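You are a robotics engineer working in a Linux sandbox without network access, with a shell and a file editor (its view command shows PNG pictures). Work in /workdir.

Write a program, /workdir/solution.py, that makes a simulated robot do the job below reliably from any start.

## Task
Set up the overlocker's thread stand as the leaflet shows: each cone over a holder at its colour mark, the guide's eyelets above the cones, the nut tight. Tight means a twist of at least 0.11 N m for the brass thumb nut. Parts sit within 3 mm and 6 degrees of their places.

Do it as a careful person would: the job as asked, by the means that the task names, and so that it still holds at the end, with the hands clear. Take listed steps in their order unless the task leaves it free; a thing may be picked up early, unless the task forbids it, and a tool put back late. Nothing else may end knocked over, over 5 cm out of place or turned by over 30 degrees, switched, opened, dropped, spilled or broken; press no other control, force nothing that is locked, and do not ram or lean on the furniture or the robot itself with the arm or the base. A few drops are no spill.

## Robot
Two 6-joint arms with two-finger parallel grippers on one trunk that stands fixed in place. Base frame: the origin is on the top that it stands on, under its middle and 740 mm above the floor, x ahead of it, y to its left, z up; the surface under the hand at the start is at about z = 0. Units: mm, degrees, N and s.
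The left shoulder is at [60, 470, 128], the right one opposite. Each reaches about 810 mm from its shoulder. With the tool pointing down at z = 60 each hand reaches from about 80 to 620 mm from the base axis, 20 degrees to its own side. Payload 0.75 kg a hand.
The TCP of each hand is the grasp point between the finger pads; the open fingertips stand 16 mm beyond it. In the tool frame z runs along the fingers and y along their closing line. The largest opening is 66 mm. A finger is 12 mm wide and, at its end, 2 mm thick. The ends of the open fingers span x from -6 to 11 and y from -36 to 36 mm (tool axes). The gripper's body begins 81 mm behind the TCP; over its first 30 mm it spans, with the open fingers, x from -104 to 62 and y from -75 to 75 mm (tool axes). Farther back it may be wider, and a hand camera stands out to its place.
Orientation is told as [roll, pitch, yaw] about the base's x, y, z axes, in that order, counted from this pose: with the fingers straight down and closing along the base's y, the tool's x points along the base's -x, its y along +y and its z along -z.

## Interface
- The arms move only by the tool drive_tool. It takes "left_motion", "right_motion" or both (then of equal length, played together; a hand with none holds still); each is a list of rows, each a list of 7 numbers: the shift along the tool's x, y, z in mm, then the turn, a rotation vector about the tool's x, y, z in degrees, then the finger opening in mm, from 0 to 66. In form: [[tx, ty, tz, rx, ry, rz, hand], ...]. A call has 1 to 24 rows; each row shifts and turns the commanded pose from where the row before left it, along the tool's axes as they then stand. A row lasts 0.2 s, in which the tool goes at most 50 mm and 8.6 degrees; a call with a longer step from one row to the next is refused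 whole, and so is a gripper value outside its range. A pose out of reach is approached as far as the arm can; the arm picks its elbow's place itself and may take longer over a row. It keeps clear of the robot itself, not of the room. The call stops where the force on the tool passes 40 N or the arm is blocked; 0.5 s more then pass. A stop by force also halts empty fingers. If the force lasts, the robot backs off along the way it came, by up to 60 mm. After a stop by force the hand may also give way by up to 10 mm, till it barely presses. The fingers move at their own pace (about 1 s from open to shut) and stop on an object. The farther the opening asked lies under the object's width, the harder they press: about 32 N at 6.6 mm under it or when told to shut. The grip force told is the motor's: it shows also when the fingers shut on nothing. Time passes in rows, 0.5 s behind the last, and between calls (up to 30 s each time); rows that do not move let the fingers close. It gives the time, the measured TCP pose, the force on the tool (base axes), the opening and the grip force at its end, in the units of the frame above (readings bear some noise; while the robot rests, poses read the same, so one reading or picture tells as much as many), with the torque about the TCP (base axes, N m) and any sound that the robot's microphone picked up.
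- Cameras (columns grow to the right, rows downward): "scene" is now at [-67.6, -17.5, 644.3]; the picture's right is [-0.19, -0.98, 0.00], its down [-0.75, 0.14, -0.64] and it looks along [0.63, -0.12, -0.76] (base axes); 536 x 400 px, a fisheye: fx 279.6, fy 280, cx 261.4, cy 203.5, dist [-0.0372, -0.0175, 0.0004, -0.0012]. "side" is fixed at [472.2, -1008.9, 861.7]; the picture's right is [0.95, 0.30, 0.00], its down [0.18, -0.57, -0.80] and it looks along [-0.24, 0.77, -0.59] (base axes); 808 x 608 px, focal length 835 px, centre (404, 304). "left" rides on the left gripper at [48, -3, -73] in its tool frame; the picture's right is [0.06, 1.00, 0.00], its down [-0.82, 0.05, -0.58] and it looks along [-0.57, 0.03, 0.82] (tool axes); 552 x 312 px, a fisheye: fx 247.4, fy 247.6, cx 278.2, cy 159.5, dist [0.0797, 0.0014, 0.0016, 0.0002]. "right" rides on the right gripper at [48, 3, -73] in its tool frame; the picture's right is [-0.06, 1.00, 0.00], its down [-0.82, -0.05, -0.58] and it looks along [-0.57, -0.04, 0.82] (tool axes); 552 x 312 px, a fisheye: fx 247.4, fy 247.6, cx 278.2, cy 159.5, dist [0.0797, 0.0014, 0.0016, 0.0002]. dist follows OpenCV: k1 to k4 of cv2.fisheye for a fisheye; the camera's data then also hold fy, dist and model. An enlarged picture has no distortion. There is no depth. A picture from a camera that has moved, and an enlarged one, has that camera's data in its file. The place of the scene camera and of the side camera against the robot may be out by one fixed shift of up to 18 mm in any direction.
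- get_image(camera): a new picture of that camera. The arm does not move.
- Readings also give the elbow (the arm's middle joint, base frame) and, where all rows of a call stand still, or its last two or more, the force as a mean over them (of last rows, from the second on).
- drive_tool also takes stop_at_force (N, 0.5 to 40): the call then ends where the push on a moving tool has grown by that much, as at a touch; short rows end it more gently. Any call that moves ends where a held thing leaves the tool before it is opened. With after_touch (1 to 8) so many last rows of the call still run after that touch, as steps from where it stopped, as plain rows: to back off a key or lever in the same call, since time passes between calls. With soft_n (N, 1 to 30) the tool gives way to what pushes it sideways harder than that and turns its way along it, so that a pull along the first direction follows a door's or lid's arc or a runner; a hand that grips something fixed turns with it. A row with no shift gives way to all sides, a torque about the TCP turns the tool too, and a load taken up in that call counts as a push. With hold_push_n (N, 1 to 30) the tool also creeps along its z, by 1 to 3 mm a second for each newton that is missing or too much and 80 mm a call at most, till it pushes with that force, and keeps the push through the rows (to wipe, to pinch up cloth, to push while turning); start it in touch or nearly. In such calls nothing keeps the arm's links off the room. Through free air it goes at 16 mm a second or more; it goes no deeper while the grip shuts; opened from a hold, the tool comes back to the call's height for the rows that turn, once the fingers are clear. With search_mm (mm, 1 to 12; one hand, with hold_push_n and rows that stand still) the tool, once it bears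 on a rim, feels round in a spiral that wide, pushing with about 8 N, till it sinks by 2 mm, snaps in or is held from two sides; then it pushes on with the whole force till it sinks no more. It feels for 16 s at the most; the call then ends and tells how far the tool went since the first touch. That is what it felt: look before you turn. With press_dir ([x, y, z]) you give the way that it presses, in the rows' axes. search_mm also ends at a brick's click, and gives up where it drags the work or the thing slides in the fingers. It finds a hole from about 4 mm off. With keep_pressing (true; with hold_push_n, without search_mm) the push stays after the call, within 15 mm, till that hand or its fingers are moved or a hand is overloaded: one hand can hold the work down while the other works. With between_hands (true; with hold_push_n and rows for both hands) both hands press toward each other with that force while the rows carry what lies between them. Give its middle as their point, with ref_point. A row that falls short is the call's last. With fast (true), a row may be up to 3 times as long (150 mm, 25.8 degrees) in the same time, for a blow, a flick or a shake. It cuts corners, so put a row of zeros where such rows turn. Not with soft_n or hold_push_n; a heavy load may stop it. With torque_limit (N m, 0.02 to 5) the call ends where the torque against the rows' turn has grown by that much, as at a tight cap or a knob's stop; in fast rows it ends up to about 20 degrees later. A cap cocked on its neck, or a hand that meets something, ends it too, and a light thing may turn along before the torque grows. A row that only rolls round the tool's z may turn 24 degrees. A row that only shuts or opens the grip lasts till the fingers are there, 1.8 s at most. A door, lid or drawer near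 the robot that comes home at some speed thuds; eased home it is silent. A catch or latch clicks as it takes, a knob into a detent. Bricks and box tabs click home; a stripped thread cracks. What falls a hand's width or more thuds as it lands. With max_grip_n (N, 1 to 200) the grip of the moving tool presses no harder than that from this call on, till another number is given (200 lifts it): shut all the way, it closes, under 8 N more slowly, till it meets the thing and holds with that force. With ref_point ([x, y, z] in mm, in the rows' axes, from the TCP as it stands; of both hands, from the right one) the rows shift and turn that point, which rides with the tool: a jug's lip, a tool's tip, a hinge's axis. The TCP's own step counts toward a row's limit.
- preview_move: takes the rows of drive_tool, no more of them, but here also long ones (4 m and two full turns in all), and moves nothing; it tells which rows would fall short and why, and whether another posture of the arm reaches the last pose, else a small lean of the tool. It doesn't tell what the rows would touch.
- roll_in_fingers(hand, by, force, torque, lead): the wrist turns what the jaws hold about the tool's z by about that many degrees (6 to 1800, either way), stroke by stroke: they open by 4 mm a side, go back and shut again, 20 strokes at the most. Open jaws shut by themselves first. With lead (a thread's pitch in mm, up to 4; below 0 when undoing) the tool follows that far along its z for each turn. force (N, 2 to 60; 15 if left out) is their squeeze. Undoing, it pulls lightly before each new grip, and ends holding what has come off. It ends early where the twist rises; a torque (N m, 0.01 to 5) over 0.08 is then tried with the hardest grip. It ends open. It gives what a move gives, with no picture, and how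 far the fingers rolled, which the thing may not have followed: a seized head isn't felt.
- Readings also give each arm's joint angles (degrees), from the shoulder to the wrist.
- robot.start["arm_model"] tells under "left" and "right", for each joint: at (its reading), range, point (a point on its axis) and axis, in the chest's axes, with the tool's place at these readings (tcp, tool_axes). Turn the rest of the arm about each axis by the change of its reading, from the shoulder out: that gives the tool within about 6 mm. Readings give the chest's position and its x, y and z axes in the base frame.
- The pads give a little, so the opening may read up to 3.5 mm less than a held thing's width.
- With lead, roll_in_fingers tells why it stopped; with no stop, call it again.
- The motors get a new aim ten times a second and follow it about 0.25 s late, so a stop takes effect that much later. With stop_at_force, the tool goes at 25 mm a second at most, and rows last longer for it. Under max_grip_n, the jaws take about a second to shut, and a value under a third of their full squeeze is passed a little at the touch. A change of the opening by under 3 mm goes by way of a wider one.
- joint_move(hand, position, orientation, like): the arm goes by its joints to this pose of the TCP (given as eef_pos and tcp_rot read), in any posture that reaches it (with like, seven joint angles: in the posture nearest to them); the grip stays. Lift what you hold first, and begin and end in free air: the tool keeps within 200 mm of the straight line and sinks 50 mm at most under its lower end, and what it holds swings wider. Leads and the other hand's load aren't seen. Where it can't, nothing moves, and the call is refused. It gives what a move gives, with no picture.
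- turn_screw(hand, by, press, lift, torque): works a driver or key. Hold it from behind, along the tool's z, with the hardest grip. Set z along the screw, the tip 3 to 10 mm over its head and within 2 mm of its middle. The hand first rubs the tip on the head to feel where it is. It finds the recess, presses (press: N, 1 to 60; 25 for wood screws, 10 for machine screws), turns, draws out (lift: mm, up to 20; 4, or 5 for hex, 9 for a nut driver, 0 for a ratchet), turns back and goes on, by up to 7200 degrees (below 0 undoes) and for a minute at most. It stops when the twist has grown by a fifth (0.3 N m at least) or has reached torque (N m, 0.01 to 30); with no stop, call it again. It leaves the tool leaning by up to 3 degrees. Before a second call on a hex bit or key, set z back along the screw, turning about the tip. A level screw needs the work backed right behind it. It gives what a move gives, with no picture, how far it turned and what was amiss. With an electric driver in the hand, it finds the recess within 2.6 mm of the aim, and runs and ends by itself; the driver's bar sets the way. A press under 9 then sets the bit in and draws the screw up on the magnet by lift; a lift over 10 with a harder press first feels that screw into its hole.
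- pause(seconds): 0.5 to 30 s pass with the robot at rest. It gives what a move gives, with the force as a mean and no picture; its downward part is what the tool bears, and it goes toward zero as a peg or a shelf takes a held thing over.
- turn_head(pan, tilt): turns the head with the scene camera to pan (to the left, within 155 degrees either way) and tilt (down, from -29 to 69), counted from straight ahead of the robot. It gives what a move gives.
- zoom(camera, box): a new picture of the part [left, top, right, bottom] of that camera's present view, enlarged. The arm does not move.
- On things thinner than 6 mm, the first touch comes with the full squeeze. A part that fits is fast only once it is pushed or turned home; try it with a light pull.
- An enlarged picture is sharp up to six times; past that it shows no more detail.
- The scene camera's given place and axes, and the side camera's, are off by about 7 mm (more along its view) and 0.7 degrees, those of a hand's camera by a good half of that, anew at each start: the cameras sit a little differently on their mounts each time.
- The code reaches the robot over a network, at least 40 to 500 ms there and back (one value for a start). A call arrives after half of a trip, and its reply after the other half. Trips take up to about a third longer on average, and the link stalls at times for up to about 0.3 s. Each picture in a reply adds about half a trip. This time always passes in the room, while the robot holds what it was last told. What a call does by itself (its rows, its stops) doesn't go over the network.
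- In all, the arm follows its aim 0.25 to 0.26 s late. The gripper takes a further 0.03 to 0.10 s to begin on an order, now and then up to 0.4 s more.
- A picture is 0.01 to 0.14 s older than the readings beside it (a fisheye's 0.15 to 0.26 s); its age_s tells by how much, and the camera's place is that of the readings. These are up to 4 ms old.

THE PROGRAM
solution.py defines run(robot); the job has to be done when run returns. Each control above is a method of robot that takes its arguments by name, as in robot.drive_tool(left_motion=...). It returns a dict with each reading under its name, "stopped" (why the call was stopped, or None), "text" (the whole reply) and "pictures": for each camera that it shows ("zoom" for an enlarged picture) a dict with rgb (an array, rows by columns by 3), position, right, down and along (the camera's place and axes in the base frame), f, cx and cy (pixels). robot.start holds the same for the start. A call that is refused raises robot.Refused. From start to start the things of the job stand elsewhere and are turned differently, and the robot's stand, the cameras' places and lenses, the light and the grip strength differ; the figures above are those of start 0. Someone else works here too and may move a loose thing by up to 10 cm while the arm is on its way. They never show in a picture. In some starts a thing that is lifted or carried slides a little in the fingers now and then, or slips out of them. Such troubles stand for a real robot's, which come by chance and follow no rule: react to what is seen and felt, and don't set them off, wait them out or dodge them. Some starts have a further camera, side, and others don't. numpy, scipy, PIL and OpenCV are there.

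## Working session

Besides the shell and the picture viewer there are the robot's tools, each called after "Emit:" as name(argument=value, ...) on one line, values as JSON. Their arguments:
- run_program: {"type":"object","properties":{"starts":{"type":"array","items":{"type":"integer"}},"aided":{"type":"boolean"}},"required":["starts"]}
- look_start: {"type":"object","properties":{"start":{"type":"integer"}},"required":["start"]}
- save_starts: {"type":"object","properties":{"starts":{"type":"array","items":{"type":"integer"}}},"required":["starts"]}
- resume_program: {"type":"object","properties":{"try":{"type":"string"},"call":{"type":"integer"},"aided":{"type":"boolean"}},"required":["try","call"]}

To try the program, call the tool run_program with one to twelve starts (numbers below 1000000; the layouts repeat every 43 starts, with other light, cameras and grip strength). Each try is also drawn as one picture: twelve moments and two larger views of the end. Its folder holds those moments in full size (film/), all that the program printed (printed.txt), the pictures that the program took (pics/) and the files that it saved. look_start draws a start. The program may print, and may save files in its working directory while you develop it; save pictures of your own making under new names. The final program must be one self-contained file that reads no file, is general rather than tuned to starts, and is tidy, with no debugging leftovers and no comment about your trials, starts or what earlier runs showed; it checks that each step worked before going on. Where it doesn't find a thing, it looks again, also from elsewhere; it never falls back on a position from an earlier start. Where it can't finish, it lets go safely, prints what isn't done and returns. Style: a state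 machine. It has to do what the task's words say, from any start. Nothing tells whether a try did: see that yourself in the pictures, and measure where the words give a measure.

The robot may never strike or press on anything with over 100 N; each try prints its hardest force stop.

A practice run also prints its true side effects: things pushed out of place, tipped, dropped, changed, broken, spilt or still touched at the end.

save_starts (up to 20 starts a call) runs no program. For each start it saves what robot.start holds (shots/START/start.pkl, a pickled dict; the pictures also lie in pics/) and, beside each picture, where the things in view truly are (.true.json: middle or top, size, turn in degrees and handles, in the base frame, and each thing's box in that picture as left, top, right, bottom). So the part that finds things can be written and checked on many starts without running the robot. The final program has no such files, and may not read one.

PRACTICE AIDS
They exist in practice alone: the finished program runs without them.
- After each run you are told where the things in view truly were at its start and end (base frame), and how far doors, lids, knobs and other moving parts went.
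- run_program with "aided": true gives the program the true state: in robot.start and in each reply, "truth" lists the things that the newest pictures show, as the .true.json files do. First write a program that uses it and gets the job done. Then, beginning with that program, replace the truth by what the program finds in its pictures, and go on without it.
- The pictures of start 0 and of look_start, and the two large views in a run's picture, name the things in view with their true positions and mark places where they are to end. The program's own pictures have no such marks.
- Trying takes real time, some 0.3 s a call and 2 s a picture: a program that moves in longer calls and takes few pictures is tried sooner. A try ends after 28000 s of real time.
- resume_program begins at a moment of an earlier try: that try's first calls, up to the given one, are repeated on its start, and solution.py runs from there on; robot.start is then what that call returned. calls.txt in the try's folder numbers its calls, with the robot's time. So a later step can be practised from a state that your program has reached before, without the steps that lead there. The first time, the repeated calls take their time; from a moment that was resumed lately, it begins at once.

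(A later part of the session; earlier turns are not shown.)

```bash
cd /workdir; ls; wc -l src/*; cat build.sh; cat src/a_base.py src/b_vision.py
```

```text
P1.pkl
PF.pkl
PF2.pkl
al.py
build.sh
bundle.py
dev.py
lv.py
mont.py
pics
resume.txt
rough.py
rp.py
runs
shots
solution.py
src
src_old1
src_old2
start0
t1.py
t10.py
t11.py
t12.py
t13.py
t2.py
t20.py
t21.py
t22.py
t23.py
t24.py
t3.py
t30.py
t31.py
t32.py
t33.py
t4.py
t5.py
t6.py
t7.py
t8.py
t9.py
truth.py
v
x
xlib.py
  113 src/a_base.py
  335 src/b_vision.py
  239 src/c_parts.py
   82 src/d_chain.py
  266 src/e_arm.py
  175 src/f_head.py
   73 src/g_hand.py
  274 src/h_plan.py
  483 src/i_job.py
 2040 total
#!/bin/bash
# build.sh [experiment.py]: concatenates the sources (and an experiment that overrides run)
cd /workdir; cat src/*.py $@ > solution.py; python3 -c "import ast;ast.parse(open('solution.py').read())"
"""Sets up an overlocker's thread stand: holders, cones, two masts, the guide and the nut.

The head camera maps the table. The hand cameras then measure, by fitting edge models of the
parts to their pictures, where a part lies, how it sits in the fingers and where its seat is.
Poses are 4x4 matrices; units are mm, degrees and N.
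"""
import collections
import itertools
import math

import cv2
import numpy as np
from scipy.spatial import ConvexHull
from scipy.spatial.transform import Rotation

# ---------------------------------------------------------------------------------- geometry

X_AXIS, Y_AXIS, UP = np.eye(3)
TOOL_DOWN = np.diag([-1.0, 1.0, -1.0])


def vec(*values):
    return np.array(values, float)


def norm(v):
    return float(np.linalg.norm(v))


def unit(v):
    return v / np.maximum(np.linalg.norm(v, axis=-1, keepdims=True), 1e-9)


def wrap(angle, period=360.0):
    return (angle + period / 2) % period - period / 2


def rot(rotvec):
    return Rotation.from_rotvec(rotvec, degrees=True).as_matrix()


def rotvec(matrix):
    return Rotation.from_matrix(matrix[:3, :3]).as_rotvec(degrees=True)


def pose(position=(0, 0, 0), rotation=np.eye(3)):
    out = np.eye(4)
    out[:3, :3], out[:3, 3] = rotation, position
    return out


def upright(x, y, z=0.0, yaw=0.0):
    return pose((x, y, z), rot(UP * yaw))


def inv(p):
    return pose(-p[:3, :3].T @ p[:3, 3], p[:3, :3].T)


def apply(p, points):
    return np.asarray(points, float) @ p[:3, :3].T + p[:3, 3]


def twist(x):
    """The pose of a shift x[:3] and a rotation vector x[3:]."""
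    return pose(x[:3], rot(x[3:]))


def twists(rows):
    """Many twists at once; columns left out are zero."""
    rows = np.pad(rows, ((0, 0), (0, 6 - rows.shape[1])))
    out = np.tile(np.eye(4), (len(rows), 1, 1))
    out[:, :3, :3], out[:, :3, 3] = rot(rows[:, 3:]), rows[:, :3]
    return out


def untwist(p):
    return np.r_[p[:3, 3], rotvec(p)]


def shifted(p, by):
    return pose(p[:3, 3] + by, p[:3, :3])


def turned(p, by, about):
    """The pose p turned by a rotation vector about a point, both in the outer frame."""
    r = rot(by)
    return pose(about + r @ (p[:3, 3] - about), r @ p[:3, :3])


def heading(v):
    return math.degrees(math.atan2(v[1], v[0]))


def yaw_of(p):
    return heading(p[:3, 0])


def apart(p, q):
    """The horizontal distance between two poses."""
    return norm((p - q)[:2, 3])


def level(angle):
    """The horizontal unit vector of a heading."""
    return vec(math.cos(math.radians(angle)), math.sin(math.radians(angle)), 0)


def tool_rotation(yaw, lean=0.0):
    """Fingers down, the camera looking toward the heading yaw, the tips swung that way by lean."""
    return rot(UP * yaw) @ rot(-Y_AXIS * lean) @ TOOL_DOWN


# ------------------------------------------------------------------------------------ vision

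BRIGHT, EITHER, DARK = 1, 0, -1     # how the inner side of an edge looks against the outer


class View:
    """A picture with its lens. Its frame has x to the right, y down and z along the view."""

    def __init__(self, picture):
        self.rgb = np.asarray(picture["rgb"], np.float32)
        self.size = vec(self.rgb.shape[1], self.rgb.shape[0])
        self.f = vec(picture["f"], picture.get("fy", picture["f"]))
        self.dist = picture["dist"] if picture.get("model") == "fisheye" else None
        self.centre = vec(picture["cx"], picture["cy"]) - 0.5
        axes = np.array([picture["right"], picture["down"], picture["along"]], float).T
        self.pose = pose(picture["position"], Rotation.from_matrix(axes).as_matrix())
        self.tones = cv2.GaussianBlur(self.rgb, (0, 0), 0.7) + 24.0

    def _bend(self, angle):
        return angle * (1 + sum(k * angle ** (2 * i + 2) for i, k in enumerate(self.dist)))

    def project(self, points):
        flat, depth = points[..., :2], points[..., 2:]
        if self.dist is None:
            return self.centre + self.f * flat / np.maximum(depth, 1e-3)
        radius = np.maximum(np.linalg.norm(flat, axis=-1, keepdims=True), 1e-9)
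        angle = np.minimum(np.arctan2(radius, depth), 1.45)
        return self.centre + self.f * flat / radius * self._bend(angle)

    def rays(self, pixels):
        flat = (np.asarray(pixels, float) - self.centre) / self.f
        if self.dist is not None:
            radius = np.maximum(np.linalg.norm(flat, axis=-1, keepdims=True), 1e-9)
            table = np.linspace(0, 1.4, 1400)
            flat = flat / radius * np.tan(np.interp(radius, self._bend(table), table))
        return unit(np.concatenate([flat, np.ones_like(flat[..., :1])], -1))

    def contains(self, pixels, border=3.0):
        inside = np.all((pixels > border) & (pixels < self.size - 1 - border), axis=-1)
        if self.dist is not None:
            inside &= np.linalg.norm(pixels - self.centre, axis=-1) < 0.5 * self.size[0] - border
        return inside

    @staticmethod
    def sample(image, pixels):
        grid = pixels.reshape(-1, pixels.shape[-2], 2).astype(np.float32)
        out = cv2.remap(image, grid, None, cv2.INTER_LINEAR, borderMode=cv2.BORDER_REPLICATE)
        return out.reshape(pixels.shape[:-1] + image.shape[2:])


class Shape:
    """The visible edges of a rigid part, and the convex solids with which it hides things."""

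    def __init__(self, step=2.0):
        self.step = step
        self.straight = []      # point, tangent, normal a, normal b, rounding, tone, crease, weight
        self.lathes = []
        self.solids = []        # plane normals and offsets
        self._table = None

    def line(self, a, b, face_a, face_b, rounding=0.0, tone=EITHER, crease=True, weight=1.0):
        a, b = np.array(a, float), np.array(b, float)
        count = max(2, round(norm(b - a) / self.step - 0.26))
        for t in (np.arange(count) + 0.5) / count:
            self.straight.append(np.r_[a + t * (b - a), unit(b - a), face_a, face_b,
                                       rounding, tone, crease, weight])

    def rectangle(self, centre, size, tone, weight=1.0):
        """The outline of a mark or a hole on a face that looks up."""
        for side, along, half, span in ((X_AXIS, Y_AXIS, size[0] / 2, size[1] / 2),
                                        (Y_AXIS, X_AXIS, size[1] / 2, size[0] / 2)):
            for out in (side, -side):
                middle, reach = np.array(centre, float) + out * half, along * (span - 0.5)
                self.line(middle - reach, middle + reach, UP, UP + 1e-3 * out, 0, tone, True, weight)

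    def box(self, centre, size, rounding=0.0, tone=EITHER, crease=False, weight=1.0, foot=True):
        centre, half = np.array(centre, float), np.array(size, float) / 2
        axes = np.eye(3)
        self.solid(np.r_[axes, -axes], np.r_[centre + half, half - centre])
        for i, j, k in ((2, 0, 1), (2, 1, 0), (0, 1, 2)):
            for si, sj in itertools.product((1, -1), repeat=2):
                if weight and (foot or i != 2 or si > 0):
                    a, b = si * axes[i], sj * axes[j]
                    middle = centre + a * (half[i] - rounding) + b * (half[j] - rounding)
                    reach = axes[k] * (half[k] - max(rounding, 0.5))
                    self.line(middle - reach, middle + reach, a, b, rounding, tone, crease, weight)

    def lathe(self, profile, at=(0, 0), tone=EITHER, creases=None, weight=1.0, solid=True):
        """A convex body of revolution: (radius, height) from the foot up.

        creases gives, for a corner of the profile, the tone of the face over it against the one
        under it."""
        profile, at = np.array(profile, float), vec(*at, 0)
        along = np.diff(profile, axis=0)
        normals = np.r_[[[0, -1]], unit(np.c_[along[:, 1], -along[:, 0]]), [[0, 1]]]
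        if weight:
            self.lathes.append((profile, normals, at, tone, creases or {}, weight))
        if solid:
            ring = np.array([level(a) for a in range(0, 360, 20)])
            planes = [[-UP, UP]] + [ring * n[0] + UP * n[1] for n in normals[1:-1]]
            offsets = [[-profile[0, 1], profile[-1, 1]]]
            offsets += [np.full(len(ring), n @ p) for n, p in zip(normals[1:-1], profile)]
            planes = np.concatenate(planes)
            self.solid(planes, np.concatenate(offsets) + planes @ at)

    def circle(self, centre, radius, tone, weight=1.0):
        """The rim of a hole or a spot on a face that looks up."""
        count = max(12, round(2 * math.pi * radius / self.step - 0.26))
        for angle in np.arange(count) * 360 / count:
            out = level(angle)
            self.straight.append(np.r_[centre + radius * out, np.cross(UP, out), UP,
                                       UP + 1e-3 * out, 0, tone, True, weight])

    def hull(self, points):
        planes = np.unique(ConvexHull(points).equations.round(5), axis=0)
        self.solid(planes[:, :3], -planes[:, 3])

    def solid(self, normals, offsets):
        self.solids.append((np.array(normals, float), np.array(offsets, float)))

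    def add(self, other, shift=(0, 0, 0), edges=True):
        shift = np.array(shift, float)
        self.solids += [(n, d + n @ shift) for n, d in other.solids]
        if edges:
            self.straight += [np.r_[row[:3] + shift, row[3:]] for row in other.straight]
            self.lathes += [(p, n, at + shift, *rest) for p, n, at, *rest in other.lathes]
        self._table = None
        return self

    def edges(self, eye):
        """Rows of point, tangent, outward direction, tone and weight (0 where no edge shows)."""
        rows = [self._straight_edges(eye)] if self.straight else []
        for lathe in self.lathes:
            rows += self._lathe_edges(eye, *lathe)
        return np.concatenate(rows)

    def _straight_edges(self, eye):
        if self._table is None:
            self._table = np.array(self.straight)
        point, tangent, a, b, rest = np.split(self._table, [3, 6, 9, 12], axis=1)
        rounding, tone, crease, weight = rest.T
        sight = unit(eye - point)
        sees_a, sees_b = np.sum(sight * a, 1) > 0, np.sum(sight * b, 1) > 0
        outline = sees_a != sees_b
        across = unit(np.cross(tangent, sight))
        across *= np.sign(np.sum(across * (a + b), 1))[:, None]
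        out = np.where(outline[:, None], across, unit(b - a))
        point = point + rounding[:, None] * np.where(outline[:, None], across, unit(a + b))
        facing = np.minimum(np.sum(sight * a, 1), np.sum(sight * b, 1)) > 0.15
        tone = np.where(outline | (np.sum(a * b, 1) > 0.9), tone, EITHER)
        return np.c_[point, tangent, out, tone, weight * (outline | (facing & (crease > 0)))]

    def _lathe_edges(self, eye, profile, normals, at, tone, creases, weight):
        eye, rows = eye - at, []
        for i, (radius, height) in enumerate(profile):
            angles = np.linspace(0, 2 * np.pi, max(12, round(6.3 * radius / self.step)), False)
            ring = np.c_[np.cos(angles), np.sin(angles), 0 * angles]
            point = radius * ring + height * UP
            under, over = (ring * n[0] + UP * n[1] for n in normals[i:i + 2])
            sight = unit(eye - point)
            low, high = np.sum(sight * under, 1), np.sum(sight * over, 1)
            outline = (low > 0) != (high > 0)
            crease = (low > 0.05) & (high > 0.05) & (i in creases)
            rows.append(np.c_[point + at, np.cross(UP, ring),
                              np.where(outline[:, None], under + over, under - over),
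                              np.where(outline, tone, creases.get(i, EITHER)),
                              weight * (outline | crease)])
        for low, high, (out, up) in zip(profile, profile[1:], normals[1:]):
            cosine = (out * low[0] - up * (eye[2] - low[1])) / (out * norm(eye[:2]) + 1e-9)
            count = max(1, round(norm(high - low) / self.step - 0.26))
            line = low + np.outer((np.arange(count) + 0.5) / count, high - low)
            for side in (1, -1):
                ring = level(heading(eye) + side * math.degrees(math.acos(np.clip(cosine, -1, 1))))
                rest = np.r_[out * UP - up * ring, out * ring + up * UP, tone,
                             weight * (abs(cosine) < 0.99)]
                rows.append(np.c_[np.outer(line[:, 0], ring) + np.outer(line[:, 1], UP) + at,
                                  np.tile(rest, (count, 1))])
        return rows

    def hides(self, eye, points, margin):
        """Which points lie behind this shape, grown by margin, for an eye (all in its frame)."""
        hidden = np.zeros(len(points), bool)
        for normals, offsets in self.solids:
            start = normals @ eye - offsets - margin
            rate = (points - eye) @ normals.T
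            cross = -start / np.where(np.abs(rate) < 1e-9, 1e-9, rate)
            enter = np.where(rate < 0, cross, 0).max(1)
            leave = np.where(rate >= 0, cross, 1).min(1)
            hidden |= enter < np.minimum(leave, 1)
        return hidden


class Posed(Shape):
    """A shape at a pose in another frame."""

    def __init__(self, shape, at):
        super().__init__()
        self.shape, self.at = shape, at
        for normals, offsets in shape.solids:
            normals = normals @ at[:3, :3].T
            self.solid(normals, offsets + normals @ at[:3, 3])

    def edges(self, eye):
        rows, turn = self.shape.edges(apply(inv(self.at), eye)), self.at[:3, :3].T
        return np.c_[apply(self.at, rows[:, :3]), rows[:, 3:6] @ turn, rows[:, 6:9] @ turn, rows[:, 9:]]


class Fit:
    """A fitted pose, with the share of the expected edges that the pictures show there."""

    def __init__(self, where, support=0.0, count=0, information=None):
        self.pose, self.support, self.count, self.information = where, support, count, information


def visible_edges(shape, where, covers, margin):
    """The edges of a shape at a pose in the camera's frame, less those hidden by the covers."""
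    eye = inv(where)[:3, 3]
    rows = shape.edges(eye)
    index = np.flatnonzero(rows[:, 10] > 0)
    rows = rows[index]
    lifted = rows[:, :3] + 0.4 * unit(rows[:, 6:9]) + 1.5 * unit(eye - rows[:, :3])
    shown = ~shape.hides(eye, lifted, -0.1)
    points = apply(where, rows[:, :3])
    for cover, at in covers:
        back = inv(at)
        shown &= ~cover.hides(back[:3, 3], apply(back, points), margin)
    shown &= points[:, 2] > 15
    return rows[shown], index[shown]


def image_edges(view, rows, where):
    """Pixel, outward normal and tangent in a view of each edge sample."""
    pixel = view.project(apply(where, rows[:, :3]))
    tangent = unit(view.project(apply(where, rows[:, :3] + 0.1 * rows[:, 3:6])) - pixel)
    normal = np.c_[-tangent[:, 1], tangent[:, 0]]
    out = view.project(apply(where, rows[:, :3] + 0.1 * unit(rows[:, 6:9]))) - pixel
    return pixel, normal * np.where(np.sum(normal * out, 1) < 0, -1, 1)[:, None], tangent


def edge_strength(step, tone):
    """How well a colour step from inside to outside agrees with the tone of an edge."""
    agrees = (tone == EITHER) | (step[..., 2] * tone < 0)
    return np.linalg.norm(step, axis=-1) * agrees


def match_edges(view, rows, where, reach):
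    """For each sample the pixel of the nearest fitting edge within reach, and its strength."""
    pixel, normal, tangent = image_edges(view, rows, where)
    offsets = np.arange(-reach - 1.5, reach + 1.6, 0.5)
    grid = pixel[:, None] + offsets[:, None] * normal[:, None]
    profile = sum(view.sample(view.tones, grid + k * tangent[:, None]) for k in (-1.2, 0, 1.2)) / 3
    height = edge_strength((profile[:, 4:] - profile[:, :-4]) / 2, rows[:, 9:10])
    strength = height[:, 1:-1] / profile[:, 3:-3].mean(2)
    offsets = offsets[2:-2]
    left, mid, right = height[:, :-2], height[:, 1:-1], height[:, 2:]
    merit = np.sqrt(strength) * ((mid >= left) & (mid > right)) / (1 + (offsets[1:-1] / reach) ** 2)
    best, each = merit.argmax(1), np.arange(len(rows))
    left, mid, right = left[each, best], mid[each, best], right[each, best]
    fine = 0.25 * (left - right) / np.minimum(left - 2 * mid + right, -1e-9)
    found = pixel + (offsets[best + 1] + np.clip(fine, -0.5, 0.5))[:, None] * normal
    return found, strength[each, best] * (merit[each, best] > 0), view.contains(pixel)


def fit(shape, views, guess, sigma, covers=(), reaches=(8, 4, 2.5, 2), start=None):
    """Refines a shape's pose in the camera's frame on views taken from one place.

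    sigma is how far the shape may be off the guess, along and about its own axes."""
    prior = np.diag(1 / np.array(sigma, float) ** 2)
    where = guess if start is None else start
    for reach in reaches:
        rows, _ = visible_edges(shape, where, covers, 1.0 + reach / 4)
        parts, expected = [], 0.0
        for view in views if len(rows) else ():
            found, strength, inside = match_edges(view, rows, where, reach)
            good = inside & (strength > 0.012)
            parts.append(np.c_[rows[good, :6], view.rays(found[good]), strength[good],
                               rows[good, 10], np.full(good.sum(), view.f[0])])
            expected += rows[inside, 10].sum()
        if sum(map(len, parts)) < 8:
            return Fit(where)
        point, tangent, ray, rest = np.split(np.concatenate(parts), [3, 6, 9], axis=1)
        strength, worth, focal = rest.T
        trust = np.minimum(strength / 0.06, 1) * worth
        for width in np.geomspace(reach, max(0.5, reach / 5), 5):
            plane = unit(np.cross(ray @ where[:3, :3], tangent))
            sight = point - inv(where)[:3, 3]
            scale = focal / np.linalg.norm(sight, axis=1)
            miss = np.sum(plane * sight, 1) * scale
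            slope = np.c_[plane, np.radians(np.cross(point, plane))] * scale[:, None]
            weight = trust / (1 + (miss / width) ** 2) ** 2 / max(1.0, reach / 3) ** 2
            information = slope.T @ (slope * weight[:, None]) + prior
            pull = slope.T @ (weight * miss) + prior @ untwist(inv(guess) @ where)
            where = where @ twist(-np.linalg.solve(information, pull))
    close = np.abs(miss) < np.clip(focal / 500, 0.9, 1.5)
    support = np.sum((np.minimum(strength / 0.03, 1) * worth)[close]) / expected
    return Fit(where, float(support), int(close.sum()), information)


def search(shape, views, candidates, covers=(), blur=1.5, keep=3, apart=3.0):
    """The best few of many nearby poses in the camera's frame, by the edges under their outline."""
    candidates = np.asarray(candidates)
    middle = candidates[len(candidates) // 2]
    rows, _ = visible_edges(shape, middle, covers, 2.0)
    if len(rows) < 8:
        return []
    rows = rows[::1 + len(rows) // 220]
    points = np.einsum("cij,nj->cni", candidates[:, :3, :3], rows[:, :3]) + candidates[:, None, :3, 3]
    score = np.zeros(len(candidates))
    for view in views:
        _, normal, _ = image_edges(view, rows, middle)
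        soft = np.log(cv2.GaussianBlur(view.tones, (0, 0), blur))
        pixels, reach = view.project(points), 1.2 * blur * normal
        step = view.sample(soft, pixels + reach) - view.sample(soft, pixels - reach)
        strength = edge_strength(step, rows[:, 9])
        score += (strength / (strength + 0.25) * view.contains(pixels)) @ rows[:, 10]
    best = []
    for i in np.argsort(-score)[:400]:
        if all(np.abs(points[i] - points[j]).max() > apart for j in best):
            best.append(i)
            if len(best) == keep:
                break
    return list(candidates[best])


def grid(*spans):
    """All combinations of offsets, for (half range, step) pairs."""
    return np.array(list(itertools.product(
        *(np.arange(-round(half / step), round(half / step) + 1) * step for half, step in spans))))


def sliding(span, step, turn=0.0, turn_step=1.0):
    """The twists of a thing that is slid and turned on the table."""
    return grid((span, step), (span, step), (0, 1), (0, 1), (0, 1), (turn, turn_step))
```

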